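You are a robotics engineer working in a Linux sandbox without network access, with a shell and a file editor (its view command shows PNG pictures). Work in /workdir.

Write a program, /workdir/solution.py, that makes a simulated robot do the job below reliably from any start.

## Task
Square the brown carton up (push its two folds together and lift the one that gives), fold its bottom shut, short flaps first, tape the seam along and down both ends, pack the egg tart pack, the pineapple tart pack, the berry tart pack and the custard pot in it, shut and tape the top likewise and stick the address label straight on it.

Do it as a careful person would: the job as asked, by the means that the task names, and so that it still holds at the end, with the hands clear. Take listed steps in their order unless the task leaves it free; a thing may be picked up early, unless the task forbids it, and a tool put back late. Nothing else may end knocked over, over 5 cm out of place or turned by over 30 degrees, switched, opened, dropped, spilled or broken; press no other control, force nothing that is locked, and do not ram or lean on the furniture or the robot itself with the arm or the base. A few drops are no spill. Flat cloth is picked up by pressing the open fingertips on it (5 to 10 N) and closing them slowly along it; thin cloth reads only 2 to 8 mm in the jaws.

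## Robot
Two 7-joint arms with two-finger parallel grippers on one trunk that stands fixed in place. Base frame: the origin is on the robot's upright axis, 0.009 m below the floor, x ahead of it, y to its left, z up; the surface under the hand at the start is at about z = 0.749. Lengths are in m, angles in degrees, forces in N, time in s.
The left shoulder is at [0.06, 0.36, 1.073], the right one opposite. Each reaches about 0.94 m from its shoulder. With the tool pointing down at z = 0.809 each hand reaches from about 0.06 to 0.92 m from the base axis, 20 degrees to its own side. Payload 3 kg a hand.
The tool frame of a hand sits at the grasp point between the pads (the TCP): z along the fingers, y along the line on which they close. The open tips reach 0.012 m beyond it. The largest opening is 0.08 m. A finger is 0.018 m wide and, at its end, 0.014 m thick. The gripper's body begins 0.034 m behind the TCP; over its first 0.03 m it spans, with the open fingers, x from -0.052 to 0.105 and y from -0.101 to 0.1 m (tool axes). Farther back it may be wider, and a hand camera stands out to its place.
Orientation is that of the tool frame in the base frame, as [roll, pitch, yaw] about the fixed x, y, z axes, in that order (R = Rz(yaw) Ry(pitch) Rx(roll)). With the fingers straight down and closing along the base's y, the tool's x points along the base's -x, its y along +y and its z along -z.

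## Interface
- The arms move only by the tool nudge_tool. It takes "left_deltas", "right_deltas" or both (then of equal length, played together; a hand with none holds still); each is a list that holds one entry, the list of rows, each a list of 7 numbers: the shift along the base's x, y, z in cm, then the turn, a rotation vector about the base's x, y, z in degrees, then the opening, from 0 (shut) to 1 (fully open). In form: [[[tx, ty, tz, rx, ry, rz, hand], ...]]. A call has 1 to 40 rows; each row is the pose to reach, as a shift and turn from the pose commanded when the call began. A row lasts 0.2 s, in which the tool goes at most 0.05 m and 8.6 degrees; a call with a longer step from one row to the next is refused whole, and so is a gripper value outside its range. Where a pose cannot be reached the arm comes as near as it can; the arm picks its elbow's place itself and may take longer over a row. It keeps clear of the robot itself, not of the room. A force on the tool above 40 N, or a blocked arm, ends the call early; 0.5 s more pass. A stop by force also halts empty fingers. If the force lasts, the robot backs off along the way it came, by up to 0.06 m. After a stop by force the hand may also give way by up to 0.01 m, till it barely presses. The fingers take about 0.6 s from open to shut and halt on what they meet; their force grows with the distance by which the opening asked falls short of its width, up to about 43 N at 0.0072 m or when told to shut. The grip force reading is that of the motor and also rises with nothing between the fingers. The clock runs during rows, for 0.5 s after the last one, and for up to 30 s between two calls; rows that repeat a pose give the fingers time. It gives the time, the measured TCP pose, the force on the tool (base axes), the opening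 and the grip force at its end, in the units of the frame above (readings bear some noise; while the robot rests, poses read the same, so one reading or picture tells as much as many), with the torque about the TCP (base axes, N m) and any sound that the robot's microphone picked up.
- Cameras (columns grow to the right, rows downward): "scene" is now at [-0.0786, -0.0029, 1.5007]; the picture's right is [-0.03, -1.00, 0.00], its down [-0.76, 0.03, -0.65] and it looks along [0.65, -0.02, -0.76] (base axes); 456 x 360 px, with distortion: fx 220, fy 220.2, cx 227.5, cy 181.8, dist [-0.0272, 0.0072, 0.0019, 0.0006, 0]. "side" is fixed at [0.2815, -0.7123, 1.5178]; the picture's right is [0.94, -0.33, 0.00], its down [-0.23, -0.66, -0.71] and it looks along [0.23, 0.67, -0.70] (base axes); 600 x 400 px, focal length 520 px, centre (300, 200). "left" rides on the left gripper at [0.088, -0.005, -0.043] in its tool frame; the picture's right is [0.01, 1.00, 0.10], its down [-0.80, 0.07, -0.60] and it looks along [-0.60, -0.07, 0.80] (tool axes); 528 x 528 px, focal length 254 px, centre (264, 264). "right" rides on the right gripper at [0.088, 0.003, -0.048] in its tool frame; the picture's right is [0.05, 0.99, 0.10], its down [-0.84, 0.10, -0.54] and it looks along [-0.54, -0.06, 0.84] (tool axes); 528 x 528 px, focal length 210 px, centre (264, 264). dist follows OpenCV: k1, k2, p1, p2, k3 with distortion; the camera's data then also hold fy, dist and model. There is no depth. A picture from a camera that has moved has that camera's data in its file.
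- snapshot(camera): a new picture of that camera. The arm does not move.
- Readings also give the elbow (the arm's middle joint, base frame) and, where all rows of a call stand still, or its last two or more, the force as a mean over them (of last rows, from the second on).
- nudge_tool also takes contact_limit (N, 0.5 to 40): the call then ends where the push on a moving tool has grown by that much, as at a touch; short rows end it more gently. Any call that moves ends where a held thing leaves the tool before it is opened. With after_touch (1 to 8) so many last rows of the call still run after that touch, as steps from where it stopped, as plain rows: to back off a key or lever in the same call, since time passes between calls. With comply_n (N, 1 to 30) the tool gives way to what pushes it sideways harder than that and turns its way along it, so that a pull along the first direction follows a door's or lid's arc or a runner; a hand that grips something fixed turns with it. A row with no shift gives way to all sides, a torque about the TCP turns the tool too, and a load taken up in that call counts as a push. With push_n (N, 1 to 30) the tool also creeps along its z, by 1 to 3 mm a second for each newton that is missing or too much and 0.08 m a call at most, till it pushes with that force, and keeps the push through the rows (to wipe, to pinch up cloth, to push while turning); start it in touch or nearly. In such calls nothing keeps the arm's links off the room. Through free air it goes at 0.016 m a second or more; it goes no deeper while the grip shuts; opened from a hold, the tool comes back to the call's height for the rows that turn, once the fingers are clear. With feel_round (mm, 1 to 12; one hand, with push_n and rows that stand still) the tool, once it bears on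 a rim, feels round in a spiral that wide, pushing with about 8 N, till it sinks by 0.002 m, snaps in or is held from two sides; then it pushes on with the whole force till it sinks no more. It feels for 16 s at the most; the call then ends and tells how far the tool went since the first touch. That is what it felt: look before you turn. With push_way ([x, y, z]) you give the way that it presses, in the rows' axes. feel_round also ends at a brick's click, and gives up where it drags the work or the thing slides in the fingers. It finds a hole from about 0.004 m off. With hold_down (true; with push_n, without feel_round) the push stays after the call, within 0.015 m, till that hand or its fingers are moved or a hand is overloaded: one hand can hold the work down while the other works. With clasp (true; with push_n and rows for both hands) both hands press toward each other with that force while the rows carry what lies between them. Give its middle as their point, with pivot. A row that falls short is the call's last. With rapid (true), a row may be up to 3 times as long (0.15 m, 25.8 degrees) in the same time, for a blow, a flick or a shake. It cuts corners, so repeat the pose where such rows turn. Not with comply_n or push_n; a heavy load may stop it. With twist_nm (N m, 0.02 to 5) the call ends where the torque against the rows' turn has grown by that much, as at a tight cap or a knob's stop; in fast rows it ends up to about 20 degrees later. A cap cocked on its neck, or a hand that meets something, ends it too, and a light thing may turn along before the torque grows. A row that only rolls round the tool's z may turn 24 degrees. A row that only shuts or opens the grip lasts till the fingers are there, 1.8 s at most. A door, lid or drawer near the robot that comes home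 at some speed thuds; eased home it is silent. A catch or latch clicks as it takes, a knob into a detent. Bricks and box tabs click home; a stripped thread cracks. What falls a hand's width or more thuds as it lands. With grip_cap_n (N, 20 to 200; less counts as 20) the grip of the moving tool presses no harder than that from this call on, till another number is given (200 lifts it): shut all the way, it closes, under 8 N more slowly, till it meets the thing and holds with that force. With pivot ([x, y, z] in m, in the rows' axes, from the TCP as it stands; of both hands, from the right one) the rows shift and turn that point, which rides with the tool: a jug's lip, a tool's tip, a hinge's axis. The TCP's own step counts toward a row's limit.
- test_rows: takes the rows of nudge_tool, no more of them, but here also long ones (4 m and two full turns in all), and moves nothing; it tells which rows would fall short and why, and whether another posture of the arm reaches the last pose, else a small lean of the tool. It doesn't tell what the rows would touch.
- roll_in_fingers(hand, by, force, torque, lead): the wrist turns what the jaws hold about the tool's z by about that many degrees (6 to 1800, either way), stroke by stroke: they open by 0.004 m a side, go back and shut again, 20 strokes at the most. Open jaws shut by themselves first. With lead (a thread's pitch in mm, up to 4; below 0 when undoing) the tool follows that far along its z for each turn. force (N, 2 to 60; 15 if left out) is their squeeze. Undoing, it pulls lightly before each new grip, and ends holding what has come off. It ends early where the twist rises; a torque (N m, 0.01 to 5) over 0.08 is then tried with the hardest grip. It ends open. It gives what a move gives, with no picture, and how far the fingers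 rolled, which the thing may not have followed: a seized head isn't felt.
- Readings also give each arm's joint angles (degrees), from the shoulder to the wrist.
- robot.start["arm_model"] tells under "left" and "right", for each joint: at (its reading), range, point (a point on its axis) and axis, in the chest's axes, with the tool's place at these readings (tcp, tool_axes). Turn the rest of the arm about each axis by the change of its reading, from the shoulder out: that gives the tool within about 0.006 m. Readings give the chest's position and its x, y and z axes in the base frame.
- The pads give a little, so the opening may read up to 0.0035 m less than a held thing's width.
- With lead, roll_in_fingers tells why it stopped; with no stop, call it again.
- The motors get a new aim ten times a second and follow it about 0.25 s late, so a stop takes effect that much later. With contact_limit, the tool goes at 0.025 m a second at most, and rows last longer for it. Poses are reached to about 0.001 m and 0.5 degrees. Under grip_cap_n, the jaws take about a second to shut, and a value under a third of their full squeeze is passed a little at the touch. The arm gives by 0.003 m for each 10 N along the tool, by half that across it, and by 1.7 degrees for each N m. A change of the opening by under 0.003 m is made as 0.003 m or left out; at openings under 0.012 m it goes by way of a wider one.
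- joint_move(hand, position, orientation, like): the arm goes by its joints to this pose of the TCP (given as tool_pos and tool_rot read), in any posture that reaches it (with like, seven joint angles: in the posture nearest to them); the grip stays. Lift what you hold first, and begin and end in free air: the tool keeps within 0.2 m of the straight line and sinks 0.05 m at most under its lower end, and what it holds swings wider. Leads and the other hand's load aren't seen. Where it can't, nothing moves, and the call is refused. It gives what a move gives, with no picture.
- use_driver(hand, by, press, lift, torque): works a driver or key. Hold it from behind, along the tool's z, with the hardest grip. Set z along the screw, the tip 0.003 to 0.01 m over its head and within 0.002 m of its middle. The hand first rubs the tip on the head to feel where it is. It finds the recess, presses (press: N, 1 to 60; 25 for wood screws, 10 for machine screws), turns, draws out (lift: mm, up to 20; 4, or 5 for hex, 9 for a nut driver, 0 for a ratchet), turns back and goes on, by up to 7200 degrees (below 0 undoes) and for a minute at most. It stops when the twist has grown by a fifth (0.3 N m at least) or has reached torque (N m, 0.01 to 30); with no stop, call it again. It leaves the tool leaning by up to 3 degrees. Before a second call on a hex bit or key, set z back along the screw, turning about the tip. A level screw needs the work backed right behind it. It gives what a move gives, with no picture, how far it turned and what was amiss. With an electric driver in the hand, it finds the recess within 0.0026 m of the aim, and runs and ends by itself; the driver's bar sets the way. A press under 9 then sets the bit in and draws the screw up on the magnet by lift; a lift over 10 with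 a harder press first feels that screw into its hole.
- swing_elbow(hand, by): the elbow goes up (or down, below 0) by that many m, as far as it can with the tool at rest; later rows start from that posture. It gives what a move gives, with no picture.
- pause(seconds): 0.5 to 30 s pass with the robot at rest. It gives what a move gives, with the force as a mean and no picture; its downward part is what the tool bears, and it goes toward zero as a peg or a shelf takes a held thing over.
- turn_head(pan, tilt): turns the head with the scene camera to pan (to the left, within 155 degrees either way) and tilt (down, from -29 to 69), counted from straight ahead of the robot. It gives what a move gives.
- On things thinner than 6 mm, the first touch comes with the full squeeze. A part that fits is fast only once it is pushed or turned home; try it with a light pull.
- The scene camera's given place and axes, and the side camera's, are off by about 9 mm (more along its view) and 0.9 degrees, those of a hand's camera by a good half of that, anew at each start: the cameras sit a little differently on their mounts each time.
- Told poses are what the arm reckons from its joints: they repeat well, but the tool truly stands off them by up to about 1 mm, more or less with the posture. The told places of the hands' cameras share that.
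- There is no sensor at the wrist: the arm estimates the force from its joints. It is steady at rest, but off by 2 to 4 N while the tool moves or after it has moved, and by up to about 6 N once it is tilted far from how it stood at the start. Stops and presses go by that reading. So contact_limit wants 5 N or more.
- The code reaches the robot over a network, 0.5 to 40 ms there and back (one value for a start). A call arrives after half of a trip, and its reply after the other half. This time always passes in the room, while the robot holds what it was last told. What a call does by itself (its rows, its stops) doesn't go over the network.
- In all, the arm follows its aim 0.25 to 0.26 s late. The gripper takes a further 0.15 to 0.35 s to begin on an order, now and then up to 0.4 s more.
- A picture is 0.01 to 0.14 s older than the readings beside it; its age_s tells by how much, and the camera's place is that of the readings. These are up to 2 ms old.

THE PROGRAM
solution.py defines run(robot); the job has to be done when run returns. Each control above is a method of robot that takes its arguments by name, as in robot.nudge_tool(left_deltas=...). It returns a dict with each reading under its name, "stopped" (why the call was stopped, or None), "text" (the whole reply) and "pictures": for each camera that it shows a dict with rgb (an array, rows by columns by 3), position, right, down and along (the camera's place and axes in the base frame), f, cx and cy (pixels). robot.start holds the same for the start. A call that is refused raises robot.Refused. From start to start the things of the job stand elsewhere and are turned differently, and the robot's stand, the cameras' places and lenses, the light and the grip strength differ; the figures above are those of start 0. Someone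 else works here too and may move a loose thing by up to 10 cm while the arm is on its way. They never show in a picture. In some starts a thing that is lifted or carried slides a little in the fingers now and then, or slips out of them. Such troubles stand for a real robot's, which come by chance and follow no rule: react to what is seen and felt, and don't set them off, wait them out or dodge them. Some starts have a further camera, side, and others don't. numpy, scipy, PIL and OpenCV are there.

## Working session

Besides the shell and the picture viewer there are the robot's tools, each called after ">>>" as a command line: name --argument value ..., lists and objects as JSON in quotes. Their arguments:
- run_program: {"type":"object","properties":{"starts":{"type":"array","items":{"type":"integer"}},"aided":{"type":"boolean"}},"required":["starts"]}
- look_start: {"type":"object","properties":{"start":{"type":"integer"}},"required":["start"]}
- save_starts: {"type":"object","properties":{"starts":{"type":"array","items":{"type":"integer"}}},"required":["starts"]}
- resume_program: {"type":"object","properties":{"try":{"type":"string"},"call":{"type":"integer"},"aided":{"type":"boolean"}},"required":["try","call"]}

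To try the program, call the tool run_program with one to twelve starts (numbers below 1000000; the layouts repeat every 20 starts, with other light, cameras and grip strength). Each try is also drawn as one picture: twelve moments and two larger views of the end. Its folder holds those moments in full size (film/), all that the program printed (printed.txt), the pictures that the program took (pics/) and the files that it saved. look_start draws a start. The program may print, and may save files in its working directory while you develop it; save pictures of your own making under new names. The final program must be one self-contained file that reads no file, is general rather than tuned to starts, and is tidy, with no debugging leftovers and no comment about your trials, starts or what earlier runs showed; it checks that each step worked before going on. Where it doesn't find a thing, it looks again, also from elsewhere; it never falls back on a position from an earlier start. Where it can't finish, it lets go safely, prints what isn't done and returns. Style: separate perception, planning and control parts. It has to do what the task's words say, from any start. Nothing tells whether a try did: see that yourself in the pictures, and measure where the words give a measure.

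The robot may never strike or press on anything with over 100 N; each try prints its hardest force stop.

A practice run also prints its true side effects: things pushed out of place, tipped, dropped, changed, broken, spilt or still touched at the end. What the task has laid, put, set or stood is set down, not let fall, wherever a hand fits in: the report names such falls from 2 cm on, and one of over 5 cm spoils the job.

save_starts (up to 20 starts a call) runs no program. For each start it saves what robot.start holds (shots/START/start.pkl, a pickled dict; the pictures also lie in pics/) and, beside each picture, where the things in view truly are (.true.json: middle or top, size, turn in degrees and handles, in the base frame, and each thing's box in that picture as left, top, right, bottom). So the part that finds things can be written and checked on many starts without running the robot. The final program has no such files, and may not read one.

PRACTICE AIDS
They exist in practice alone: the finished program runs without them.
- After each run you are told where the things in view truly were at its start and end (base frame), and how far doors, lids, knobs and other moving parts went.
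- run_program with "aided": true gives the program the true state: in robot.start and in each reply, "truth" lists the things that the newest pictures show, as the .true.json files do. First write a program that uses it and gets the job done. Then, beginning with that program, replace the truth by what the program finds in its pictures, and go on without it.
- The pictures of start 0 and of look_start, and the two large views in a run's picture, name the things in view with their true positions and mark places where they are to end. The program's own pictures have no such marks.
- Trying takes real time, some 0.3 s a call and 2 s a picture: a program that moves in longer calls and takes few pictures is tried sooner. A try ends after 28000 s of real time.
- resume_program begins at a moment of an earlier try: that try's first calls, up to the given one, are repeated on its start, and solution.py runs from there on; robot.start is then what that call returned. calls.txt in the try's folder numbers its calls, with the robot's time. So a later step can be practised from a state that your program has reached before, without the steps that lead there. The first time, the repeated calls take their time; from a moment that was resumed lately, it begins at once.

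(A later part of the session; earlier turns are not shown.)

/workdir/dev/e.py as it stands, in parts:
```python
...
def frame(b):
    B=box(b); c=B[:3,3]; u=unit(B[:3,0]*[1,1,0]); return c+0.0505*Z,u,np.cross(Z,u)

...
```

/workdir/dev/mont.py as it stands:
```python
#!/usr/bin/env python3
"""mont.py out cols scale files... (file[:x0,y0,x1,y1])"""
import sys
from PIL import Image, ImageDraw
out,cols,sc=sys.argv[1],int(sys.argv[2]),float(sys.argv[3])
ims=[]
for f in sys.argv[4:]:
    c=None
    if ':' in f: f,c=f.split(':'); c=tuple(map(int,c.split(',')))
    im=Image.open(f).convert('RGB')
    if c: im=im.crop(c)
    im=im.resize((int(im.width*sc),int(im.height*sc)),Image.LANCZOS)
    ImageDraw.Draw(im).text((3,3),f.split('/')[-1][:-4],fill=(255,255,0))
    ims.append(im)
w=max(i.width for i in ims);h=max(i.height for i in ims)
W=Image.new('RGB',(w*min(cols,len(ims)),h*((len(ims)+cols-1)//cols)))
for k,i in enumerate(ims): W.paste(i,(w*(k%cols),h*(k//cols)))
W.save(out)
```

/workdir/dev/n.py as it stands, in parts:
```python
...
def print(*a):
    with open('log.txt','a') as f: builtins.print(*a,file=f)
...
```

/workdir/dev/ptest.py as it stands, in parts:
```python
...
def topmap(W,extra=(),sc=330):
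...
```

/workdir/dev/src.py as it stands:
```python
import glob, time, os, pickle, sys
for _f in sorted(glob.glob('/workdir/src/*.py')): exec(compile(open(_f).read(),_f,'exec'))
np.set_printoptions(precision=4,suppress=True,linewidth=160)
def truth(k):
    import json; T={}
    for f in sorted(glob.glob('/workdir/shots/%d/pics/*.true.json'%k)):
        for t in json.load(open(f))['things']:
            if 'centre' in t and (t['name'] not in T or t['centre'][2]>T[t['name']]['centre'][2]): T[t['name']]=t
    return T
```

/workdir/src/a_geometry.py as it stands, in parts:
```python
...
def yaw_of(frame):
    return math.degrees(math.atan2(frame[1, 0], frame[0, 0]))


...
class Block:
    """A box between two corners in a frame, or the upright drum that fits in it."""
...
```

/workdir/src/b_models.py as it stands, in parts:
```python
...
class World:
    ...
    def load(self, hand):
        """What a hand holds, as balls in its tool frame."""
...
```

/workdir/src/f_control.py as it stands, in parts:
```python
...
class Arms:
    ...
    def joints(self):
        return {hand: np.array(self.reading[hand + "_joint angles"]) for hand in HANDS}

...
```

```bash
cd /workdir && cat src/e_strokes.py; cat dev/run.py; cat dev/go
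```

```text
# ======================================================================================
# Planning: the strokes of the hands
#
# A stage is {hand: pose}; a hand that it doesn't name waits. A stroke is {section: stages}.
# ======================================================================================

END = {"left": -1, "right": 1}    # at which end of the carton's x axis each hand works


def tips(place, pointing, camera_side):
    """The tool's pose with its fingertips at a place."""
    return aim(np.array(place, float), pointing, camera_side) @ shift(0, 0, -TIP)


def both(pose_at_end, *arguments):
    return {hand: pose_at_end(end, *arguments) for hand, end in END.items()}


def solo(hand, poses):
    return [{hand: frame} for frame in poses]


def moved(stage, motion):
    return {hand: motion @ frame for hand, frame in stage.items()}


def up(height):
    return shift(0, 0, height)


def whole(stroke):
    return [stage for section in stroke.values() for stage in section]


def squaring(blank, press=0.005):
    """One hand bears against the -x fold; the other lifts the +x fold and bends the creases past square."""
    holder, lifter = HANDS if blank.frame[1, 0] < 0 else HANDS[::-1]

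    def on_folds(angle, gap=0.0):
        swell = np.interp(angle, (0, 90), (0, 0.004))
        gap += swell + np.interp(angle, (15, 40), (-0.008, 0))
        slide, lean = 0.16 * (1 - cos(min(angle, 80))), np.interp(angle, (40, 75, 100), (3, 32, 46))
        radius = 0.16 - np.interp(angle, (90, 103, 140), (0, press, 0))
        low = shift(slide - blank.FOLD - gap, 0, np.interp(lean, (3, 32, 46), (0.003, 0.016, 0.031)))
        high = shift(0.04 + slide + gap + radius * cos(angle), 0, 0.004 + swell + radius * sin(angle))
        return {holder: blank.frame @ low @ turn(Y, -lean) @ tips((-FINGER_HALF, 0, 0), -Z, -X),
                lifter: blank.frame @ high @ turn(Y, np.interp(angle, (10, 90), (-3, -45)))
                @ tips((FINGER_HALF, 0, -0.007), -Z, X)}

    beside, along = on_folds(2, 0.015), blank.frame[:3, 0]
    back = [up(0.003 + press) @ on_folds(angle)[lifter] for angle in (125, 110, 95, 80)]
    return {"near": [moved(beside, up(0.11)), moved(beside, up(0.02)), beside],
            "lift": [on_folds(angle) for angle in (2, 9, 15, 20, 30)],
            "raise": [on_folds(angle) for angle in (45, 60, 70, 80, 85, 90, 95, 100, 103)],
            "make way": solo(holder, [shift(way) @ on_folds(103)[holder]
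                                      for way in (0.01 * Z - 0.015 * along, 0.2 * Z - 0.14 * along)]),
            "bend": solo(lifter, [on_folds(angle)[lifter] for angle in (110, 120, 130, 140)]),
            "leave": solo(lifter, back + [shift(0.03 * along + 0.05 * Z) @ back[-1]])}


def carry_path(carton, goal, lift):
    """The carton on its way to another place and side."""
    steps = max(1, round(abs(goal["tip"] - carton["tip"]) / 10), round(apart(carton.frame, goal.frame)[1] / 10))
    return [carton.but(up(lift) @ blend(carton.frame, goal.frame, part), tip=carton["tip"] * (1 - part) + goal["tip"] * part)
            for part in np.linspace(0, 1, steps + 1)] + [goal]


def along_with(stage, carton, path):
    return [moved(stage, later.middle() @ inv(carton.middle())) for later in path]


def clasping(carton, goal, squeeze=0.005):
    """Both hands press on the end walls and carry the carton; level hands can roll it by a quarter turn."""
    def on_wall(end, gap):
        wall = carton.deck() @ shift(end * (carton.HALF[0] + gap), 0, 0)
        if goal["tip"] == carton["tip"]:
            return wall @ tips((0, 0, -0.025), -Z - 0.05 * end * X, end * X) @ shift(FINGER_HALF, 0, 0)
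        return (wall @ shift(0, -0.02 if carton["tip"] % 180 else -0.04, -0.04) @ turn(X, 45)
                @ tips(ORIGIN, -end * X * cos(8) - Z * sin(8), Z) @ shift(-FINGER_HALF, 0, 0))

    near = [moved(both(on_wall, 0.035), up(0.07)), both(on_wall, 0.015), both(on_wall, 0.006)]
    carry = along_with(both(on_wall, -squeeze), carton, carry_path(carton, goal, 0.018))
    off = [along_with(both(on_wall, gap), carton, [goal])[0] for gap in (0.015, 0.035)]
    return {"near": near, "squeeze": [both(on_wall, -squeeze)], "carry": carry[:-1], "lower": carry[-1:],
            "leave": [off[0], moved(off[1], up(0.07))]}


def tipping(carton, goal):
    """The right hand takes the lying carton by its upper long flap and tips it onto its bottom."""
    pinch = carton.deck() @ tips((0.075, 0.018 - carton.FLAP - carton.WALL / 2, -0.002), Y - X, -Y)
    tip = along_with({"right": pinch}, carton, carry_path(carton, goal, 0.0005))
    return {"near": solo("right", [pinch @ up(-0.08), pinch]), "tip": tip,
            "leave": solo("right", [tip[-1]["right"] @ up(-0.08)])}


def splaying(carton):
    """Both hands bend the long top flaps outward, so that a hand fits between them."""
    def on_flap(end, out, height):
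        return (carton.deck() @ tips((0, -end * out, height), -Z * cos(15) + end * Y * sin(15), -end * Y)
                @ shift(-FINGER_HALF, 0, 0))

    bend = [both(on_flap, 0.0815 + 0.055 * sin(angle) - 0.002 * cos(angle), 0.055 * cos(angle) + 0.002 * (sin(angle) - 1))
            for angle in range(0, 91, 15)]
    return {"near": [both(on_flap, 0.065, 0.14), both(on_flap, 0.065, 0.056)], "bend": bend,
            "leave": bend[:2:-1] + [both(on_flap, 0.11, 0.14)]}


def folding_shorts(carton, angles, camera_sides=(-1, -1)):
    """The inner finger of each hand bends a short flap in, to its angle ({end: angle})."""
    def on_flap(end, out, height):
        return (carton.deck() @ shift(end * out, 0, height) @ turn(Y, 8 * end)
                @ tips((end * WIDEST / 2, 0, 0), -Z, camera_sides[end > 0] * Y))

    def bent(end, least_height):
        angle = angles[end]
        return on_flap(end, 0.1217 - 0.036 * sin(angle) + 0.002 * cos(angle),
                       max(0.036 * cos(angle) + 0.002 * sin(angle) - 0.006, least_height))

    near = [both(on_flap, *spot) for spot in ((0.18, 0.13), (0.155, 0.1), (0.15, 0.055))]
    bend = [both(on_flap, *spot) for spot in ((0.138, 0.055), (0.118, 0.05), (0.104, 0.035), (0.1, 0.01))]
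    return {"near": near, "bend": bend + [both(bent, -0.006), both(bent, -1)], "leave": [bend[-1], near[1], near[0]]}


def on_long_flap(end, carton, angle):
    """Shut fingers behind a long flap: the left hand's at +y, the right hand's at -y."""
    radius, lean = np.interp(angle, (0, 45, 90), (0.08, 0.055, 0.05)), np.interp(angle, (0, 60), (12, 25))
    spot = 0, end * (radius * sin(angle) - 0.0815), radius * cos(angle) - np.interp(angle, (0, 45), (0.017, 0.002))
    tool = tips(spot, -Z * cos(lean) + end * (Y * sin(lean) - X * sin(20)), -end * Y)
    inward = end * Y * cos(max(angle, 0)) - Z * sin(max(angle, 0))
    return carton.deck() @ shift(-inward * (0.002 + abs(inward @ tool[:3, :2]) @ (FINGER_HALF, FINGER_THICK))) @ tool


def folding_longs(carton, behind, catch):
    """Both hands bend the long flaps shut, from an angle behind them.

    With `catch`, the right hand holds both short flaps down until the first long flap lies over them.
    """
    def stages(*angles):
        return [both(on_long_flap, carton, angle) for angle in angles]

    half = stages(*np.linspace(behind, 40, 7))
    above = {hand: frame @ up(-0.07) for hand, frame in half[0].items()}
    stroke = {"near": [above], "half": half}
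    if catch:
        over, *down = (carton.deck() @ tips((s, -0.045, height), -Z, -Y)
                       for s, height in ((0, 0.09), (-0.012, 0.045), (0, 0.02), (0, -0.004)))
        stroke = {"near": [{"left": above["left"], "right": over}] + solo("right", down),
                  "first": solo("left", [stage["left"] for stage in half]) + solo("right", [over]),
                  "half": solo("right", [up(0.03) @ above["right"]] + [stage["right"] for stage in [above] + half])}
    return {**stroke, "bend": stages(60, 75, 85, 92, 97), "leave": stages(50) + [moved(*stages(10), up(0.05))]}


GUN_GRIP = shift(-0.048, -0.018, Gun.MIDDLE + 0.001) @ turn(Y, -28) @ aim(ORIGIN, -Z, X)


def taping(carton, grip=GUN_GRIP):
    """The roller goes up the +x wall, along the seam and down the -x wall while the left hand holds the carton.

    The gun can yield in the jaws, so a few degrees of `pry` keep its roller pressed on.
    """
    def roller(s, height, slope, pry=0):
        tool = aim(np.array([s, 0, height]), -Y, X * cos(slope) - Z * sin(slope)) @ shift(-Gun.ROLLER) @ grip
        return {"right": carton.deck() @ turn(Y, pry, tool[:3, 3]) @ tool}

    def over_edge(s, first, slopes, pries):
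        return [roller(s + 0.0175 * cos(angle), 0.0175 * sin(angle) - 0.006, slope, pry)
                for angle, slope, pry in zip(range(first, first + 91, 15), slopes, pries)]

    def astride(side, height, lean=0):
        return {"left": carton.deck() @ tips((-0.1, side, height), -Z * cos(lean) + X * sin(lean), -X)}

    def beside(side, height):
        return {"left": carton.deck() @ tips((0.04, side, height), -Z + 0.1 * (X - Y), Y - X)}

    return {"hold": [{**astride(0, 0.1, 22), **roller(0.18, -0.01, 80)}, astride(0, 0.004, 22), astride(0, 0.001),
                     astride(0, -0.005)],
            "near": [roller(0.16, -0.048, 80), roller(0.145, -0.048, 80)],
            "first end": [roller(0.1365, -0.048, 80, 4)] + over_edge(0.118, 0, [80] * 7, (7, 7, 6.5, 5.5, 4, 2, 0)),
            "tack": [roller(0.07, 0.011, 85)],
            "make way": [astride(0, 0.05), astride(0.22, 0.09)],
            "seam": [roller(0, 0.011, 70), roller(-0.06, 0.011, 50), roller(-0.1, 0.011, 34, 1)],
            "come back": [beside(0.13, 0.05), beside(0.05, 0.015)],
            "hold again": [beside(0.05, -0.005)],
            "last end": over_edge(-0.118, 90, np.linspace(30, 24, 7), (1.5, 1.5, 1, 0, -3, -6, -7))
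            + [roller(-0.1345, -0.05, 24, -7)],
            "cut": [roller(-0.136, -0.05, slope) for slope in (46, 52, 56, 60, 64)],
            "leave": [roller(-0.165, -0.04, 45), beside(0.05, 0.06)]}


def grips(thing):
    """Poses of the tool in a thing's frame to take it by, the handiest first."""
    if isinstance(thing, Gun):
        return [GUN_GRIP]
    return [turn(Z, yaw) @ tips((off, 0, thing["height"] - 0.016), -Z * cos(lean) + X * sin(lean), X)
            for off in (0, 0.01, -0.01) for lean in (11, 0, -6) for yaw in range(0, 360, max(thing.period, 45))]


def opening_for(thing):
    return 0.05 if isinstance(thing, Gun) else min(thing["width"] + 0.012, WIDEST)


def setting_down(hand, tool):
    """Down to a pose and up again."""
    over, near = up(0.09) @ tool, up(0.025) @ tool
    return {"near": solo(hand, [over, near]), "down": solo(hand, [tool]), "leave": solo(hand, [over])}


def packing(carton, hand, thing, grip, end, floor, camera_side):
    """Lower a thing onto a floor in the carton; at an end (-1 or 1), push it there, where the hand doesn't fit."""
    def inside(s, height, tilt):
        return (carton.frame @ shift(s, -0.003 * camera_side, height) @ turn(Y, -tilt)
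                @ tips(ORIGIN, -Z * cos(11) + camera_side * Y * sin(11), camera_side * Y))

    s, tilt = 0.029 * end, 12 * end or 4 * (floor < 0.02)
    lowest = thing.but(inside(s, 0, tilt) @ inv(grip)).blocks()[0].corners()[:, 2].min()
    height = carton.frame[2, 3] + floor + 0.001 - lowest
    stroke = {"near": [inside(s, 0.24, tilt), inside(s, height + 0.02, tilt)], "down": [inside(s, height, tilt)],
              "clear": [inside(0.7 * s, height + 0.03, tilt)]}
    if end:
        low = max(0.022, thing["height"] - 0.022)
        stroke["behind"] = [inside(-0.018 * end, level, -6 * end) for level in (height + 0.03, low)]
        stroke["push"] = [inside(0.008 * end, low - 0.004, 8 * end)]
    stroke["leave"] = [inside(0, 0.13, 0), inside(0, 0.24, 0)]
    return {section: solo(hand, poses) for section, poses in stroke.items()}


def on_label(frame, heading, camera_side, slope, out=0.0, height=0.0):
    """The right hand at a side of the label's free end, one finger over it and one under it."""
    way = turn(Z, heading)[:3, 0]
    spot = np.array([-0.048, -0.02 * np.sign(heading), height]) - out * way
    return {"right": frame @ tips(spot, way * cos(slope) - Z * sin(slope), camera_side * np.cross(way, Z))}


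def peeling(label, hold, slope):
    """`hold` is the hand's heading against the label and the side of its camera."""
    pinch = on_label(label.frame, *hold, slope)
    return {"near": [on_label(label.frame, *hold, slope, 0.04, height) for height in (0.08, 0)], "pinch": [pinch],
            "peel": [moved(pinch, shift(height * Z - back * label.frame[:3, 0]))
                     for back, height in ((0.01, 0.005), (0.03, 0.015), (0.05, 0.045), (0.06, 0.1))]}


def sticking(spot, hold, slope):
    """The right hand lays the label on a spot; the left presses it on while the right lets go, and then all over."""
    def presser(x, y, height):
        away = np.sign(hold[0]) * Y
        return {"left": spot @ tips(x * X + y * away + (height + 0.003) * Z, -Z * cos(20) - away * sin(20), away)}

    def holder(out, height):
        return on_label(spot, *hold, slope, out, height)

    return {"lay": [{**holder(0, 0.09), **presser(0, 0.1, 0.1)}, holder(0, 0.016)],
            "near": [presser(0.01, 0.01, 0.015)], "pin": [presser(0.01, 0.01, -0.003)],
            "let go": [holder(0, 0.022), holder(0.05, 0.022)], "leave": [holder(0.06, 0.08), presser(0.01, 0.01, 0.015)],
            "rub": [presser(x, y, height) for x, y in ((0.025, 0.025), (-0.025, 0.025), (-0.025, -0.025), (0.025, -0.025))
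                    for height in (0.015, -0.003, -0.003, 0.015)] + [presser(0, 0.03, 0.07)]}


def viewpoint(place, bearing, height=0.27):
    """A hand that points down, its camera seeing a place from that side."""
    side = turn(Z, bearing)[:3, 0]
    return tips(place + 0.6 * height * side + height * Z, -Z, side)


def survey_poses(hand, twist):
    """Poses from which a hand's camera sees the table from all sides."""
    mirror = np.array([1, -END[hand], 1])
    return [tips(mirror * place, mirror * pointing, at(turn(Z, twist), mirror * side)) for place, pointing, side in (
        ((0.57, 0.31, 1.05), -Z, (-0.15, 1, 0)), ((0.6, 0.38, 1.06), -Z, -X), ((0.65, 0.22, 1.03), (-0.52, 0, -0.85), -X),
        ((0.48, 0.1, 1.04), -Z, (-1, 0.3, 0)), ((0.58, 0.12, 1.06), -Z, (-0.4, -1, 0)), ((0.51, 0.09, 1.05), (0, -0.56, -0.83), -Y))]


"""dev wrapper: logs, state pickles, truth comparison"""
import sys; sys.path.insert(0,'/workdir/dev')
import src
from src import *
import traceback, copyreg
def log(*a):
    with open('log.txt','a') as f: print(*a,file=f)
class Spy:
    def __init__(s,robot): s.r=robot; s.start=robot.start; s.Refused=robot.Refused; s.n=0; s.T={}; s.seen={}; s.t=robot.start['time_s']
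    def __getattr__(s,name):
        def call(**a):
            s.n+=1; r=getattr(s.r,name)(**a); s.t=r.get('time_s',s.t)
            if name not in('snapshot',): s.seen={}
            for t in r.get('truth',[]): s.T[t['name']]=s.seen[t['name']]=t
            if name=='nudge_tool' or r.get('stopped') or r.get('heard') or a.get('seconds',0)>1:
                fr=[f for f in traceback.extract_stack() if 'g_job' in f.filename]; line=fr[-1].line.replace('arms.','').replace('stroke','').replace('self.','').replace('"','')[:34] if fr else ''
                ex={k[:28]:v for k,v in r.items() if not k.startswith(('left_','right_','chest','head','time','text','truth','pict')) and 'joints allow' not in k and v}
                ang=' '.join(''.join(w[0] if w!='back' else 'k' for w in n.split()[2:])+'%.0f'%t['now'] for n,t in sorted(s.seen.items()) if abs(t.get('now',0))>2 and abs(t.get('now',0)-90)>2 and n.split()[-2:] not in (['back','wall'],['right','wall']))
                log('  .%d'%s.n,line,*['%s%s w%.1f'%(h[0].upper(),np.round(r[h+'_wrist_force']).astype(int).tolist(),1000*r[h+'_gripper_width']) for h in HANDS if h+'_deltas' in a or name!='nudge_tool'],ang,'!'+str(ex) if ex else '')
            return r
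        return call
def true_frame(T,thing):
    g=lambda n: np.array(T[n]['centre']) if n in T else None
    if isinstance(thing,Carton):
        f,k,l,r=[g('brown carton'+n) for n in ('',' back wall',' left wall',' right wall')]
        c=(l+r)/2 if l is not None and r is not None else (f+k)/2 if f is not None and k is not None else None
        return None if c is None or 'brown carton' not in T else flat(*c,math.degrees(math.atan2(*(r-l)[1::-1])) if l is not None and r is not None else T['brown carton']['yaw'])
    t=T.get('brown carton' if isinstance(thing,Blank) else thing.name.replace('tape','red tape'))
    return t and flat(*t['centre'],t.get('yaw',0)+90*isinstance(thing,Label))@shift(.08*isinstance(thing,Blank),0,0)
def err(T,thing):
    F=true_frame(T,thing)
    if F is None: return 'no truth'
    return 'err %.1f,%.1f,%.1f'%(*1000*at(inv(F),thing.frame[:3,3])[:2],wrap(yaw_of(thing.frame)-yaw_of(F),thing.period)*(thing.period>20))
def instrument(spy,job):
    scores=[]; f0,r0,v0,s0,p0,u0=src.fit,src.recognise,Eyes.views,Eyes.still_there,Arms.reach,Arms.plan
    def fit(*a,**k): r=f0(*a,**k); scores.append(r); return r
    def dump(tag,thing,views,free):
        pickle.dump(dict(thing=thing.but(),free=free,others=job.world.hiding(thing),T=dict(spy.T),corr=job.eyes.corrections,views=[{k:v for k,v in w.__dict__.items() if k in('camera','rgb','lens','told','covered')} for w in views]),open('%s_%04d.pkl'%(tag,spy.n),'wb'))
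    def recognise(world,thing,views,freedoms=PLACE,anywhere=False):
        if len(views)<5: dump('look',thing,views,freedoms)
        scores.clear(); before=thing.but(); ok=r0(world,thing,views,freedoms,anywhere)
        if len(views)<5 or not ok: log(' see#%d'%spy.n,thing.name[:9],''.join(v.camera[0] for v in views),*['%.2f'%r[1] for r in scores],'moved %.0f'%(1000*thing.offset_from(before)),err(spy.T,thing),*['%s=%.3g'%(m,thing[m]) for m in freedoms if m in thing.measures],'' if ok else '! FAILED')
        return ok
    def still(self,thing,cameras):
        V=[]; self.views=lambda c:(V.extend(v0(self,c)),V)[1]; ok=s0(self,thing,cameras); del self.views; dump('still',thing,V,PLACE)
        log(' still#%d'%spy.n,thing.name[:9],'%.2f'%scores[-1][1],'off %.0f'%(1000*scores[-1][0].offset_from(thing)),err(spy.T,thing),'' if ok else '! NO'); return ok
    last=[0]
    def plan(self,stages,alone=False):
        r=u0(self,stages,alone)
        if not alone: last[0]=r[1]
        return r
    def reach(self,stages):
        try: p0(self,stages)
        finally:
            if last[0]>.55: log(' reach cost %.2f'%last[0])
    src.fit,src.recognise,Eyes.still_there,Arms.reach,Arms.plan=fit,recognise,still,reach,plan
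    src.print=lambda *a:(log('!!',*a),print(*a))
def save(job,spy,i):
    r=job.arms.robot; job.arms.robot=None; rd=job.arms.reading; job.arms.reading={k:v for k,v in rd.items() if k!='pictures'}
    pickle.dump((job,spy.n,spy.T),open('state_%02d.pkl'%i,'wb')); job.arms.robot=r; job.arms.reading=rd
def main(robot,first=0,last=99,state=None,attempts=2):
    spy=Spy(robot); job=Job(spy); t0=time.time(); src.ATTEMPTS=attempts
    if state:
        job,spy.n,spy.T=pickle.load(open('/workdir/runs/%s/state_%02d.pkl'%(state,first),'rb')); job.arms.robot=spy
    instrument(spy,job)
    for i,(name,step) in enumerate(job.steps()):
        if first<=i<=last:
            log('== %d %s @%d t%.0f (%ds)'%(i,name,spy.n,spy.t,time.time()-t0))
            try: job.attempt(step)
            except Trouble as e: log('!!! gave up',e); print('gave up at',i,name); save(job,spy,99); return
            except Exception: log('!!!',traceback.format_exc()[-900:]); print('crash at',i); save(job,spy,99); return
            if i==0:
                W=job.world; log(' h %.4f'%W.height,'(%.4f)'%(spy.T['brown carton']['centre'][2]-.002) if spy.T else '','work',job.work_place[:2,3],*[t.name[:3]+err(spy.T,t)[3:] for t in W.goods+[W.gun,W.label,W.carton]])
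            save(job,spy,i+1)
    if last>50: job.let_go()
    log('== end @%d t%.0f (%ds)'%(spy.n,spy.t,time.time()-t0))
#!/bin/bash
# dev/go first last [state_run] : write the dev stub
printf "import sys; sys.path.insert(0,'/workdir/dev')\nimport run as dev\ndef run(robot): dev.main(robot,%s,%s,%s,%s)\n" $1 $2 "$([ -n "$3" ] && echo "'$3'" || echo None)" ${4:-2} > /workdir/solution.py
cd /workdir/dev && python3 -c "import run" && mkdir -p /workdir/bak && cat /workdir/src/*.py > /workdir/bak/$(ls /workdir/runs | tail -1 | cut -c1-3)_next.py
```

```bash
cd /workdir && for s in 4 13; do echo "##### $s"; cat runs/060_start$s/log.txt; done; cat dev/src.py; cat dev/ptest.py
```

```text
##### 4
== 0 find the things @0 t0 (0s)
 h 0.7419 (0.7420) work [ 0.5055 -0.0821] egg -0.4,-0.7,-0.1 pin 0.2,-0.9,0.2 ber 0.2,-0.1,0.1 cus -0.2,-0.2,0.0 tap -1.2,-0.5,-0.7 add -0.2,-1.2,0.2 fla 0.2,-0.5,0.4
== 1 square the carton up @43 t52 (71s)
  .44 grip(openings) L[0, -1, 2] w50.1 R[1, -2, 1] w50.1  
 still#52 flat cart 0.66 off 6 err 0.2,-0.5,0.4 ! NO
  .57 eyes.locate(thing) L[-3, -1, 3] w80.0 R[1, -2, 2] w80.0  
 see#61 flat cart lrs 0.92 moved 2 err -0.4,0.3,0.1 
  .62 grip(openings) L[-3, -1, 3] w50.1 R[1, -2, 2] w50.1  
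  .68 move([near][:-1]) L[0, 0, 2] w50.1 R[0, -2, 2] w50.1  
  .69 move([near][-1:], 0.04, settle=2) L[-1, 1, 3] w50.1 R[2, -3, 2] w50.1  
  .70 move([lift], 0.025, settle=2) L[0, 4, 4] w50.2 R[3, -7, 0] w50.1 lw30 
  .71 move([raise], 0.05, settle=2) L[0, 3, 4] w50.1 R[1, -4, 18] w50.1 lw108 
  .72 move([make way][:1], 0.05) L[0, -1, 0] w50.1 lw101 
  .73 move([make way][1:], 0.2) L[0, 0, 2] w50.1 lw101 
  .74 move([bend], 0.05) R[3, -10, 15] w50.1 lw135 
  .75 wait(3) L[0, -1, 1] w50.1 R[3, -9, 14] w50.1 lw135 
  .76 move([leave], 0.06) R[2, -4, 0] w50.1 lw86 
  .81 eyes.locate(expected, PLACE + meas L[0, 0, 2] w80.0 R[2, -2, -1] w80.0 lw86 
 see#85 carton lrs 0.94 moved 6 err 0.4,-0.5,0.2 skew=3.66 
== 2 bring the carton between the arms @85 t138 (176s)
  .86 grip(openings) L[0, 0, 2] w60.1 R[2, -2, -1] w60.1 lw86 
 still#92 carton 0.94 off 1 err 0.4,-0.5,0.2 
  .93 move([near], 0.08, settle=2) L[0, 0, 1] w60.1 R[0, -1, 0] w60.1 lw86 
  .94 move([squeeze], 0.03, settle=2) L[0, 6, 0] w60.1 R[1, -9, 0] w60.1  
  .95 move([squeeze], 0.03, settle=2) L[0, 10, 0] w60.1 R[1, -13, 0] w60.1  
  .96 move([squeeze], 0.03, settle=2) L[0, 14, 1] w60.1 R[1, -16, 1] w60.1  
  .97 move([carry], 0.1, turning=25) L[-9, 12, 4] w60.1 R[6, -14, 0] w60.2 lw76 
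  .98 move([lower], 0.04) L[-7, 11, 4] w60.1 R[8, -14, 2] w60.1  
  .99 move([leave], 0.08) L[-1, 0, 2] w60.1 R[2, -2, 0] w60.1 lw86 
  .102 eyes.locate(expected, PLACE + meas L[0, 1, 2] w80.0 R[2, -2, 0] w80.0 lw86 
 see#106 carton lrs 0.90 moved 5 err -0.4,0.6,0.2 
== 3 turn the carton bottom up @106 t161 (211s)
  .107 grip(openings) L[0, 1, 2] w69.9 lw86 
 still#111 berry tar 0.97 off 0 err 0.2,-0.1,0.1 
  .112 move([near], 0.12) L[1, 0, 3] w69.9 lw86 
  .113 expect(not touch(*[down], limit=10 L[0, 1, 0] w69.9 lw86 
  .114 grip({hand: 0}, grip_cap_n=20) L[0, 1, 0] w54.3 lw86 
  .115 move([leave], 0.1) L[0, 0, 1] w54.3 lw86 
!! Trouble: no free way for the arm.
  .116 withdraw(hand) L[-1, 2, 0] w54.3 lw86 
 see#120 carton rs 0.88 moved 2 err -0.2,-0.6,0.5 
 see#120 egg tart  rs 0.88 moved 3 err 2.2,-0.5,-0.2 
 see#120 pineapple rs 0.84 moved 3 err 0.0,-2.4,-1.6 
 see#120 custard p rs 0.67 moved 4 err -4.5,-1.3,-0.0 
 see#120 tape gun rs 0.92 moved 1 err -1.9,-1.3,-0.9 
!! Trouble: no hand can get at the tape gun.
  .121 withdraw(hand) L[-2, -1, 0] w54.3 lw86 
 see#124 carton rs 0.87 moved 0 err -0.1,-0.6,0.5 
 see#124 egg tart  rs 0.88 moved 0 err 1.9,-0.4,-0.3 
 see#124 pineapple rs 0.81 moved 1 err -0.7,-2.6,-2.2 
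 see#124 custard p rs 0.67 moved 7 err -9.6,3.1,-0.0 
 see#124 tape gun rs 0.93 moved 0 err -1.9,-1.3,-0.8 
!!! gave up no hand can get at the tape gun
##### 13
== 0 find the things @0 t0 (0s)
 h 0.7322 (0.7320) work [ 0.548 -0.078] egg -0.8,-0.8,-0.1 pin 0.8,-0.0,-0.1 ber -0.2,-0.4,-0.2 cus 0.3,-0.9,0.0 tap 0.6,-0.2,-0.4 add 1.5,-0.7,-0.7 fla 0.7,0.0,0.5
== 1 square the carton up @43 t52 (63s)
  .44 grip(openings) R[1, 0, -2] w50.0  
 still#48 tape gun 0.74 off 1 err 0.6,-0.2,-0.4 
  .49 move([near], 0.12) R[1, -1, 0] w50.0  
  .50 expect(not touch(*[down], limit=10 R[2, 0, 0] w50.0  
  .51 grip({hand: 0}, grip_cap_n=20) R[1, 0, 1] w22.0  
  .52 move([leave], 0.1) R[2, 2, -4] w22.0  
  .54 move([near], 0.1) R[0, 2, -2] w22.0  
  .55 touch(*[down]) R[-2, -1, 0] w22.0  !{'stopped': "stopped in row 5 (right hand): the force on the tool changed by as much as was asked; the commanded pose now lies on the row's line, as far along as the tool got", 'stopped in row 5 (right hand': "the force on the tool changed by as much as was asked; the commanded pose now lies on the row's line, as far along as the tool got"}
  .56 grip({hand: opening}) R[0, 0, 1] w50.0  
  .57 move([leave]) R[2, 1, -1] w50.0  
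 see#59 tape gun r 0.68 moved 1 err -0.4,-0.4,-0.3 
  .60 grip(openings) L[-1, 0, 1] w50.0 R[2, 0, 0] w50.0  
 still#67 flat cart 0.68 off 9 err 0.7,0.0,0.5 ! NO
  .70 eyes.locate(thing) L[0, 0, 1] w79.9 R[0, -1, 0] w79.9  
 see#74 flat cart lrs 0.86 moved 2 err 0.2,0.3,0.2 
  .75 grip(openings) L[0, 0, 1] w50.0 R[0, -1, 0] w50.0  
  .78 move([near][:-1]) L[0, 0, 0] w50.0 R[1, 0, 0] w50.0  
  .79 move([near][-1:], 0.04, settle=2) L[-1, 0, 1] w50.0 R[1, -1, 5] w50.0  
  .80 move([lift], 0.025, settle=2) L[-1, 7, -1] w50.0 R[2, -7, -1] w50.0 lw30 
  .81 move([raise], 0.05, settle=2) L[-1, 3, 0] w50.0 R[2, 0, 17] w50.0 lw109 
  .82 move([raise][-1:], settle=2) L[-1, 3, 0] w50.0 R[2, 0, 19] w50.0 lw109 
  .83 move([raise][-1:], settle=2) L[-1, 3, 0] w50.0 R[0, 1, 21] w50.0 lw110 
  .84 move([make way][:1], 0.05) L[-1, 0, 0] w50.0 lw103 
  .85 move([make way][1:], 0.2) L[-1, 0, 0] w50.0 lw103 
  .86 move([bend], 0.05) R[1, -6, 11] w50.0 lw135 
  .87 wait(3) L[-1, 0, 0] w50.0 R[1, -6, 11] w50.0 lw135 
  .88 move([leave], 0.06) R[1, -1, 0] w50.0 lw87 
  .92 eyes.locate(expected, PLACE + meas L[0, 1, 0] w79.9 R[1, 0, -1] w79.9 lw87 
 see#96 carton lrs 0.87 moved 7 err -0.3,-0.5,0.0 skew=2.76 
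== 2 bring the carton between the arms @96 t143 (189s)
  .97 grip(openings) R[1, 0, -1] w70.9 lw87 
 still#102 berry tar 0.96 off 0 err -0.2,-0.4,-0.2 
  .103 move([near], 0.12) R[0, -2, 0] w70.9 lw87 
  .104 expect(not touch(*[down], limit=10 R[0, 0, 0] w70.9 lw87 
  .105 grip({hand: 0}, grip_cap_n=20) R[-1, -1, 2] w56.5 lw87 
  .106 move([leave], 0.1) R[0, 0, -2] w56.5 lw87 
  .108 move([near], 0.1) R[-1, 0, -1] w56.5 lw87 
  .109 touch(*[down]) R[-1, 0, 3] w56.5 lw87 !{'stopped': "stopped in row 5 (right hand): the force on the tool changed by as much as was asked; the commanded pose now lies on the row's line, as far along as the tool got", 'stopped in row 5 (right hand': "the force on the tool changed by as much as was asked; the commanded pose now lies on the row's line, as far along as the tool got"}
  .110 grip({hand: opening}) R[-1, 0, 3] w70.6 lw87 
  .111 move([leave]) R[0, 0, -1] w70.6 lw87 
 see#113 berry tar r 0.90 moved 1 err -0.2,0.3,-0.0 
  .114 grip(openings) L[0, 0, 0] w60.1 R[1, -1, 0] w59.8 lw87 
!! Trouble: the arm refused a move (it found no way there; nothing moved).
!!! gave up the arm refused a move (it found no way there; nothing moved)
import glob, time, os, pickle, sys
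for _f in sorted(glob.glob('/workdir/src/*.py')): exec(compile(open(_f).read(),_f,'exec'))
np.set_printoptions(precision=4,suppress=True,linewidth=160)
def truth(k):
    import json; T={}
    for f in sorted(glob.glob('/workdir/shots/%d/pics/*.true.json'%k)):
        for t in json.load(open(f))['things']:
            if 'centre' in t and (t['name'] not in T or t['centre'][2]>T[t['name']]['centre'][2]): T[t['name']]=t
    return T
from src import *
import src
def balls_for(c,q):
    out=[]
    for h in HANDS:
        C,R=body_balls(h,q[h],hand_balls(.08)); B=np.column_stack([C,R]); out.append(B[:9] if h==c else B)
    return np.vstack(out)
def load(k):
    D,T=pickle.load(open('/workdir/runs/059_start%d/survey.pkl'%k,'rb'))
    views=[View(c,p,hand_blocks(tool_pose(c,q[c]),.08) if c in HANDS else [],balls_for(c,q)) for c,p,q in D]; M=calibrate(views)
    for c in CAMERAS:
        W=white_balance([v for v in views if v.camera==c])
        for v in views:
            if v.camera==c: v.correct(M[c],W)
    return views,T
def draw(v,things,others=(),sc=2):
    im=cv2.resize((v.smooth*90).clip(0,255).astype(np.uint8)[...,::-1],None,fx=sc,fy=sc)
    for t in things:
        B=t.coloured_blocks(); m,n=outline(v,B,others)
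        if not len(m): continue
        P=v.project(m@np.vstack([b.corners() for b in B])); g=find_edges(v,t.colour,P,n,3)
        for p,e in zip(P,g): cv2.circle(im,tuple(((p+.5)*sc).astype(int).tolist()),1,(0,255,0) if abs(e)<2 else (0,0,255),-1)
    im[cv2.resize(np.uint8(v.covered),None,fx=sc,fy=sc)>0]//=2
    return im
def errors(W,T):
    out=''
    for f in W.goods+[W.gun,W.label,W.carton]:
        off=.08*isinstance(f,Blank); t=T.get('brown carton' if off else f.name.replace('tape','red tape'))
        if t: e=1000*at(inv(flat(*t['centre'][:2],0,t['yaw'])@shift(off,0,0)),f.frame[:3,3]); out+=' %s %.0f,%.0f,%.1f'%(f.name[:3],*e[:2],wrap(yaw_of(f.frame)-t['yaw']-90*(f is W.label),f.period)*(f.period>20))
    return out
def topmap(W,extra=(),sc=330):
    im=np.full((int(1.05*sc),int(1.2*sc),3),255,np.uint8); px=lambda p:np.stack([(.5-p[...,1])*sc,(1.2-p[...,0])*sc],-1).astype(np.int32)
    fill=lambda b,c: cv2.fillConvexPoly(im,cv2.convexHull(px(b.corners())),c)
    fill(W.table,(200,235,200)); fill(W.fixed[1],(215,215,215)); fill(W.fixed[2],(90,90,90)); H=(W.fixed[3].field<0).sum(2)
    for i,j in zip(*np.nonzero(H[:-1])): cv2.circle(im,px(TABLE_GRID[i,j]).tolist(),2,(255,int(220-7*H[i,j]),int(220-7*H[i,j])),-1)
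    for t in [W.carton]+W.loose()+[W.label]:
        for b in t.blocks(): fill(b,dict(yellow=(0,220,220),lime=(0,200,0),pink=(200,100,255),blue=(255,100,0),brown=(90,140,190),white=(255,255,255)).get(t.colour,(0,0,220)))
    for b in extra: cv2.polylines(im,[cv2.convexHull(px(b.corners()))],True,(0,0,0),1)
    return im
if __name__=='__main__':
  maps=[]; f0=src.fit; S=[]
  def f(*a,**k): r=f0(*a,**k); S.append((r[0].name,r[1])); return r
  src.fit=f
  for k in map(int,sys.argv[1:]):
    t0=time.time(); views,T=load(k); W=World(); S.clear(); m=take_stock(W,views)
    print(k,m,'%.1fs z %.1f'%(time.time()-t0,1000*(W.height-T['brown carton']['centre'][2]+.002)),errors(W,T),'|',*['%.2f'%max(s for m,s in S if m==n) for n in dict(S)])
    maps.append(topmap(W,[Block(flat(.548,-.078,0,-64),(-.124,-.084,0),(.124,.084,0))]))
  cv2.imwrite('/workdir/v/b.png',np.vstack([np.hstack(maps[i:i+3]) for i in range(0,len(maps),3)]))
```

```bash
cd /workdir && ls -la --time-style=full-iso runs/060_start4 | head -8; ls -la --time-style=full-iso runs/060_start13 | head -8; tail -12 runs/060_start13/calls.txt | cut -c1-330; cat runs/060_start13/printed.txt | tail -5; python3 - <<'E'
import json
print(json.dumps(json.load(open('/workdir/shots/4/pics/000_scene.true.json')))[:2500])
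E
ls shots
```

```text
total 46864
drwxr-xr-x  4 agent agent    4096 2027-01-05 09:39:58.710668275 +0000 .
drwxr-xr-x 69 agent agent    4096 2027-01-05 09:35:33.746657099 +0000 ..
-rw-r--r--  1 agent agent    2492 1970-01-01 00:00:00.000000000 +0000 calls.txt
drwxr-xr-x  2 agent agent    4096 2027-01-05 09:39:58.698668274 +0000 film
-rw-r--r--  1 agent agent 1228795 1970-01-01 00:00:00.000000000 +0000 film.png
-rw-r--r--  1 agent agent    3180 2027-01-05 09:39:31.359971084 +0000 log.txt
-rw-r--r--  1 agent agent 2896127 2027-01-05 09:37:13.184213783 +0000 look_0061.pkl
total 34460
drwxr-xr-x  4 agent agent    4096 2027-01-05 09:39:34.450667251 +0000 .
drwxr-xr-x 69 agent agent    4096 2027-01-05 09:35:33.746657099 +0000 ..
-rw-r--r--  1 agent agent    2278 1970-01-01 00:00:00.000000000 +0000 calls.txt
drwxr-xr-x  2 agent agent    4096 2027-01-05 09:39:34.438667251 +0000 film
-rw-r--r--  1 agent agent 1286029 1970-01-01 00:00:00.000000000 +0000 film.png
-rw-r--r--  1 agent agent    3435 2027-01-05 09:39:17.754893843 +0000 log.txt
-rw-r--r--  1 agent agent 1122939 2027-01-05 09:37:15.670545891 +0000 look_0059.pkl
103 155.0 s nudge_tool
104 156.5 s nudge_tool
105 158.3 s nudge_tool
106 159.8 s nudge_tool
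107 161.4 s joint_move
108 162.9 s nudge_tool
109 164.8 s nudge_tool
110 166.1 s nudge_tool
111 167.2 s nudge_tool
112 168.3 s pause
113 168.3 s snapshot
114 169.9 s nudge_tool
Trouble: the arm refused a move (it found no way there; nothing moved).
gave up at 2 bring the carton between the arms
{"time_s": 0.0, "things": [{"name": "brown carton", "centre": [0.45, 0.073, 0.744], "size": [0.24, 0.101, 0.004], "yaw": -92.0, "tilt": 0, "foot_top_z": [0.742, 0.745]}, {"name": "egg tart pack", "centre": [0.281, 0.254, 0.759], "size": [0.115, 0.059, 0.035], "yaw": 102.0, "tilt": 0, "foot_top_z": [0.742, 0.777], "box": [150, 207, 185, 228]}, {"name": "brown carton inside", "top": [0.405, 0.074, 0.825], "size": [0.228, 0.148], "yaw": -92.0}, {"name": "pineapple tart pack", "centre": [0.394, 0.292, 0.759], "size": [0.115, 0.059, 0.035], "yaw": 51.0, "tilt": 0, "foot_top_z": [0.742, 0.777], "box": [152, 178, 182, 207]}, {"name": "berry tart pack", "centre": [0.653, 0.063, 0.759], "size": [0.115, 0.059, 0.035], "yaw": -141.0, "tilt": 0, "foot_top_z": [0.742, 0.777], "box": [217, 139, 242, 163]}, {"name": "custard pot", "centre": [0.586, 0.25, 0.77], "size": [0.056, 0.056, 0.056], "yaw": -138.0, "tilt": 0, "foot_top_z": [0.742, 0.797], "box": [180, 148, 193, 164]}, {"name": "address label", "centre": [0.822, -0.248, 0.817], "size": [0.076, 0.114, 0.0], "yaw": -107.0, "tilt": 0, "foot_top_z": [0.816, 0.818], "box": [287, 118, 305, 133]}, {"name": "brown carton back wall", "centre": [0.445, -0.087, 0.753], "moves": "turns", "axis": [-1.0, 0.03, 0.0], "pivot": [0.441, -0.207, 0.751], "now": 178.0, "shut_open": [90.0, 0.0], "box": [230, 178, 291, 205]}, {"name": "brown carton back top flap", "centre": [0.536, -0.09, 0.753], "handles": [[0.568, -0.091, 0.753]], "moves": "turns", "axis": [0.03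, 1.0, 0.0], "pivot": [0.495, -0.088, 0.753], "now": 0.0, "shut_open": [90.0, 0.0], "box": [233, 163, 288, 183]}, {"name": "brown carton right wall", "centre": [0.443, -0.127, 0.746], "moves": "turns", "axis": [-1.0, 0.03, 0.0], "pivot": [0.446, -0.047, 0.745], "now": 2.0, "shut_open": [90.0, 0.0]}, {"name": "brown carton back bottom flap", "centre": [0.353, -0.084, 0.753], "handles": [[0.32, -0.122, 0.753]], "moves": "turns", "axis": [-0.03, -1.0, 0.0], "pivot": [0.394, -0.085, 0.753], "now": 0.0, "shut_open": [90.0, 0.0], "box": [228, 198, 291, 223]}, {"name": "brown carton right bottom flap", "centre": [0.356, -0.124, 0.746], "handles": [[0.325, -0.097, 0.746]], "moves": "turns", "axis": [0.03, 1.0, -0.03], "pivot": [0.397, -0.125, 0.746], "now": -0.0, "shut_open": [90.0, 0.0]}, {"name": "brown carton front top flap", "centre": [0.541, 0.07, 0.744], "handles": [[0.573, 0.069, 0.744]], "moves": "turns", "axis": [-0.03, -1.0, 0.0], "pivot": [0.5, 0.071, 0.744], "now": 0.0, "sh
0
1
10
11
12
13
14
15
16
17
18
19
2
3
4
5
6
7
8
9
```

```bash
cd /workdir; cd dev && python3 - <<'E'
from src import *
for k in (0,4,13,7):
    T=truth(k); print(k,[(n,t['centre'],t.get('size'),t.get('yaw')) for n,t in T.items() if 'carton' not in n and 'pack' not in n and 'pot' not in n])
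E
grep -n "joint_move\|nudge" ../runs/060_start4/calls.txt | wc -l; head -5 ../runs/060_start4/calls.txt
```

```text
0 [('address label', [0.776, -0.291, 0.824], [0.076, 0.114, 0.0], -74.0), ('red tape gun', [0.548, -0.327, 0.778], [0.307, 0.125, 0.058], -4.0), ('label feeder', [0.801, -0.284, 0.786], [0.12, 0.118, 0.075], -74.0), ('folded white t-shirt', [0.449, 0.48, 0.798], [0.286, 0.372, 0.02], -86.0)]
4 [('address label', [0.822, -0.248, 0.817], [0.076, 0.114, 0.0], -107.0), ('folded white t-shirt', [0.446, 0.533, 0.791], [0.286, 0.372, 0.02], -87.0)]
13 [('address label', [0.874, -0.419, 0.807], [0.076, 0.114, 0.0], -91.0), ('red tape gun', [0.624, -0.454, 0.761], [0.307, 0.125, 0.058], 12.0), ('folded white t-shirt', [0.649, 0.407, 0.781], [0.286, 0.372, 0.02], -91.0), ('label feeder', [0.9, -0.42, 0.77], [0.12, 0.118, 0.075], -91.0)]
7 [('address label', [0.814, -0.477, 0.821], [0.076, 0.114, 0.0], -81.0), ('folded white t-shirt', [0.62, 0.379, 0.795], [0.286, 0.372, 0.02], -94.0)]
68
1 1.8 s joint_move
2 3.6 s joint_move
3 4.8 s turn_head
4 5.8 s pause
5 5.8 s snapshot
```

```bash
cd /workdir/dev && export OMP_NUM_THREADS=1 OPENBLAS_NUM_THREADS=1 && python3 - <<'E'
from ptest import *
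import run
M=[]
for f in ('060_start4/state_01','060_start4/state_99','060_start13/state_99'):
    job,n,T=pickle.load(open('/workdir/runs/%s.pkl'%f,'rb')); W=job.world
    M.append(topmap(W,[Block(job.work_place,(-.124,-.084,0),(.124,.084,0))])); print(job.arms.joints(), W.table.frame[:2,3],yaw_of(W.table.frame),W.table.half)
cv2.imwrite('/workdir/v/b.png',np.hstack(M))
E
```

```text
{'left': array([ -7.6, -38.1,  -0.4, 135.1,   0. ,  82.9,  -9.8]), 'right': array([ -8.3, -37.9,   0.2, 134.9,   0.2,  83.1, -10.3])} [ 0.6532 -0.0151] 3.0127873420715328 [0.395  0.3853 0.3709]
{'left': array([  21.3,   26.1,    3.5,   92. ,    4. ,   64.7, -118.2]), 'right': array([ 18.7, -28.2,   0.5, 141.5,   0.3,  66.8, -44. ])} [ 0.6532 -0.0151] 3.0127873420715328 [0.395  0.3853 0.3709]
{'left': array([ -7.7, -38. ,  -0.2, 135.1,  -0.1,  82.9, -10. ]), 'right': array([ 34. ,  61.9,  -3.9,  52.7,  -6.7,  70.5, -61.3])} [ 0.814 -0.155] -1.432098388671875 [0.3953 0.3848 0.3661]
```

View /workdir/v/b.png

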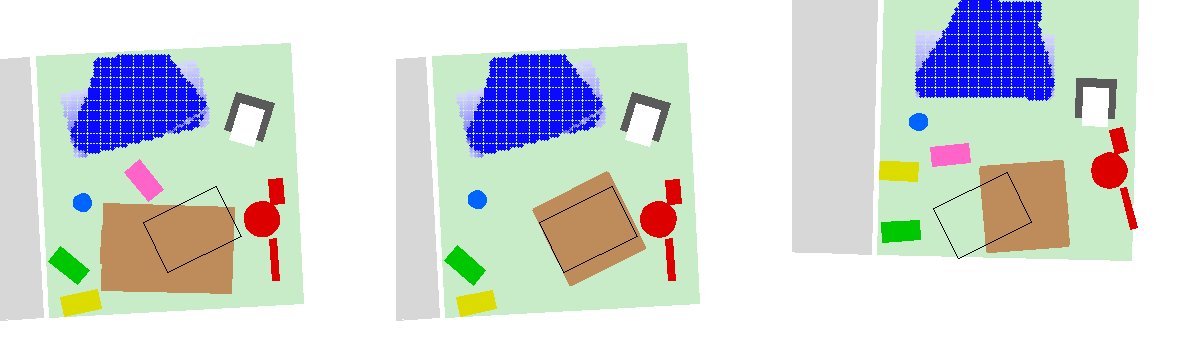

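```bash
cd /workdir && ls runs/060_start4/pics | head -20; python3 dev/mont.py v/a.png 3 0.8 runs/060_start4/pics/00{1,3,4,5}_*.png shots/0/pics/000_side.png runs/060_start13/pics/005_*.png
```

```text
000_left.json
000_left.png
000_right.json
000_right.png
000_scene.json
000_scene.png
000_side.json
000_side.png
006_scene.json
006_scene.png
009_left.json
009_left.png
013_left.json
013_left.png
016_left.json
016_left.png
020_left.json
020_left.png
023_left.json
023_left.pngTraceback (most recent call last):
  File "/workdir/dev/mont.py", line 10, in <module>
    im=Image.open(f).convert('RGB')
       ~~~~~~~~~~^^^
    fp = builtins.open(filename, "rb")
FileNotFoundError: [Errno 2] No such file or directory: 'runs/060_start4/pics/001_*.png'
```

View /workdir/v/a.png

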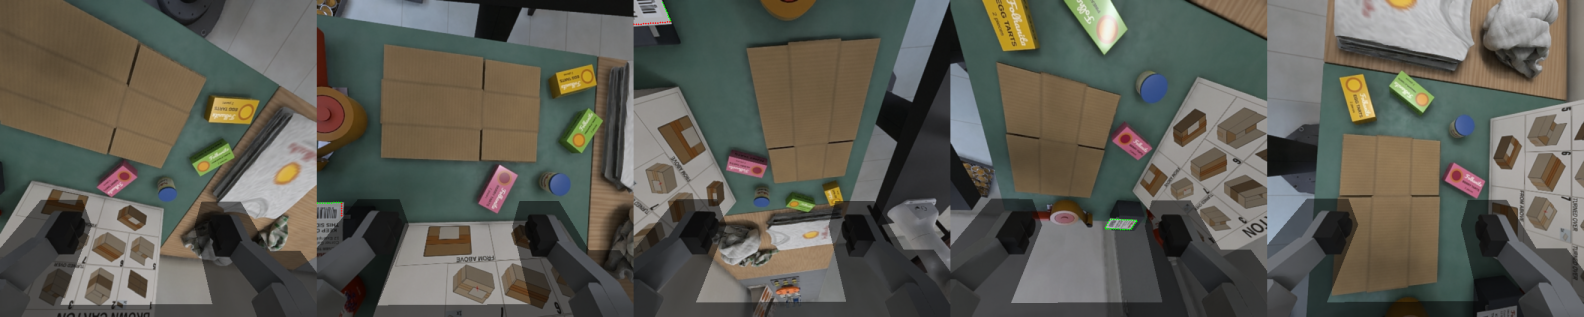

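```bash
cd /workdir && python3 dev/mont.py v/a.png 3 0.8 shots/0/pics/000_side.png runs/060_start4/pics/000_side.png runs/060_start4/pics/006_scene.png
```

```text
(no output)
```

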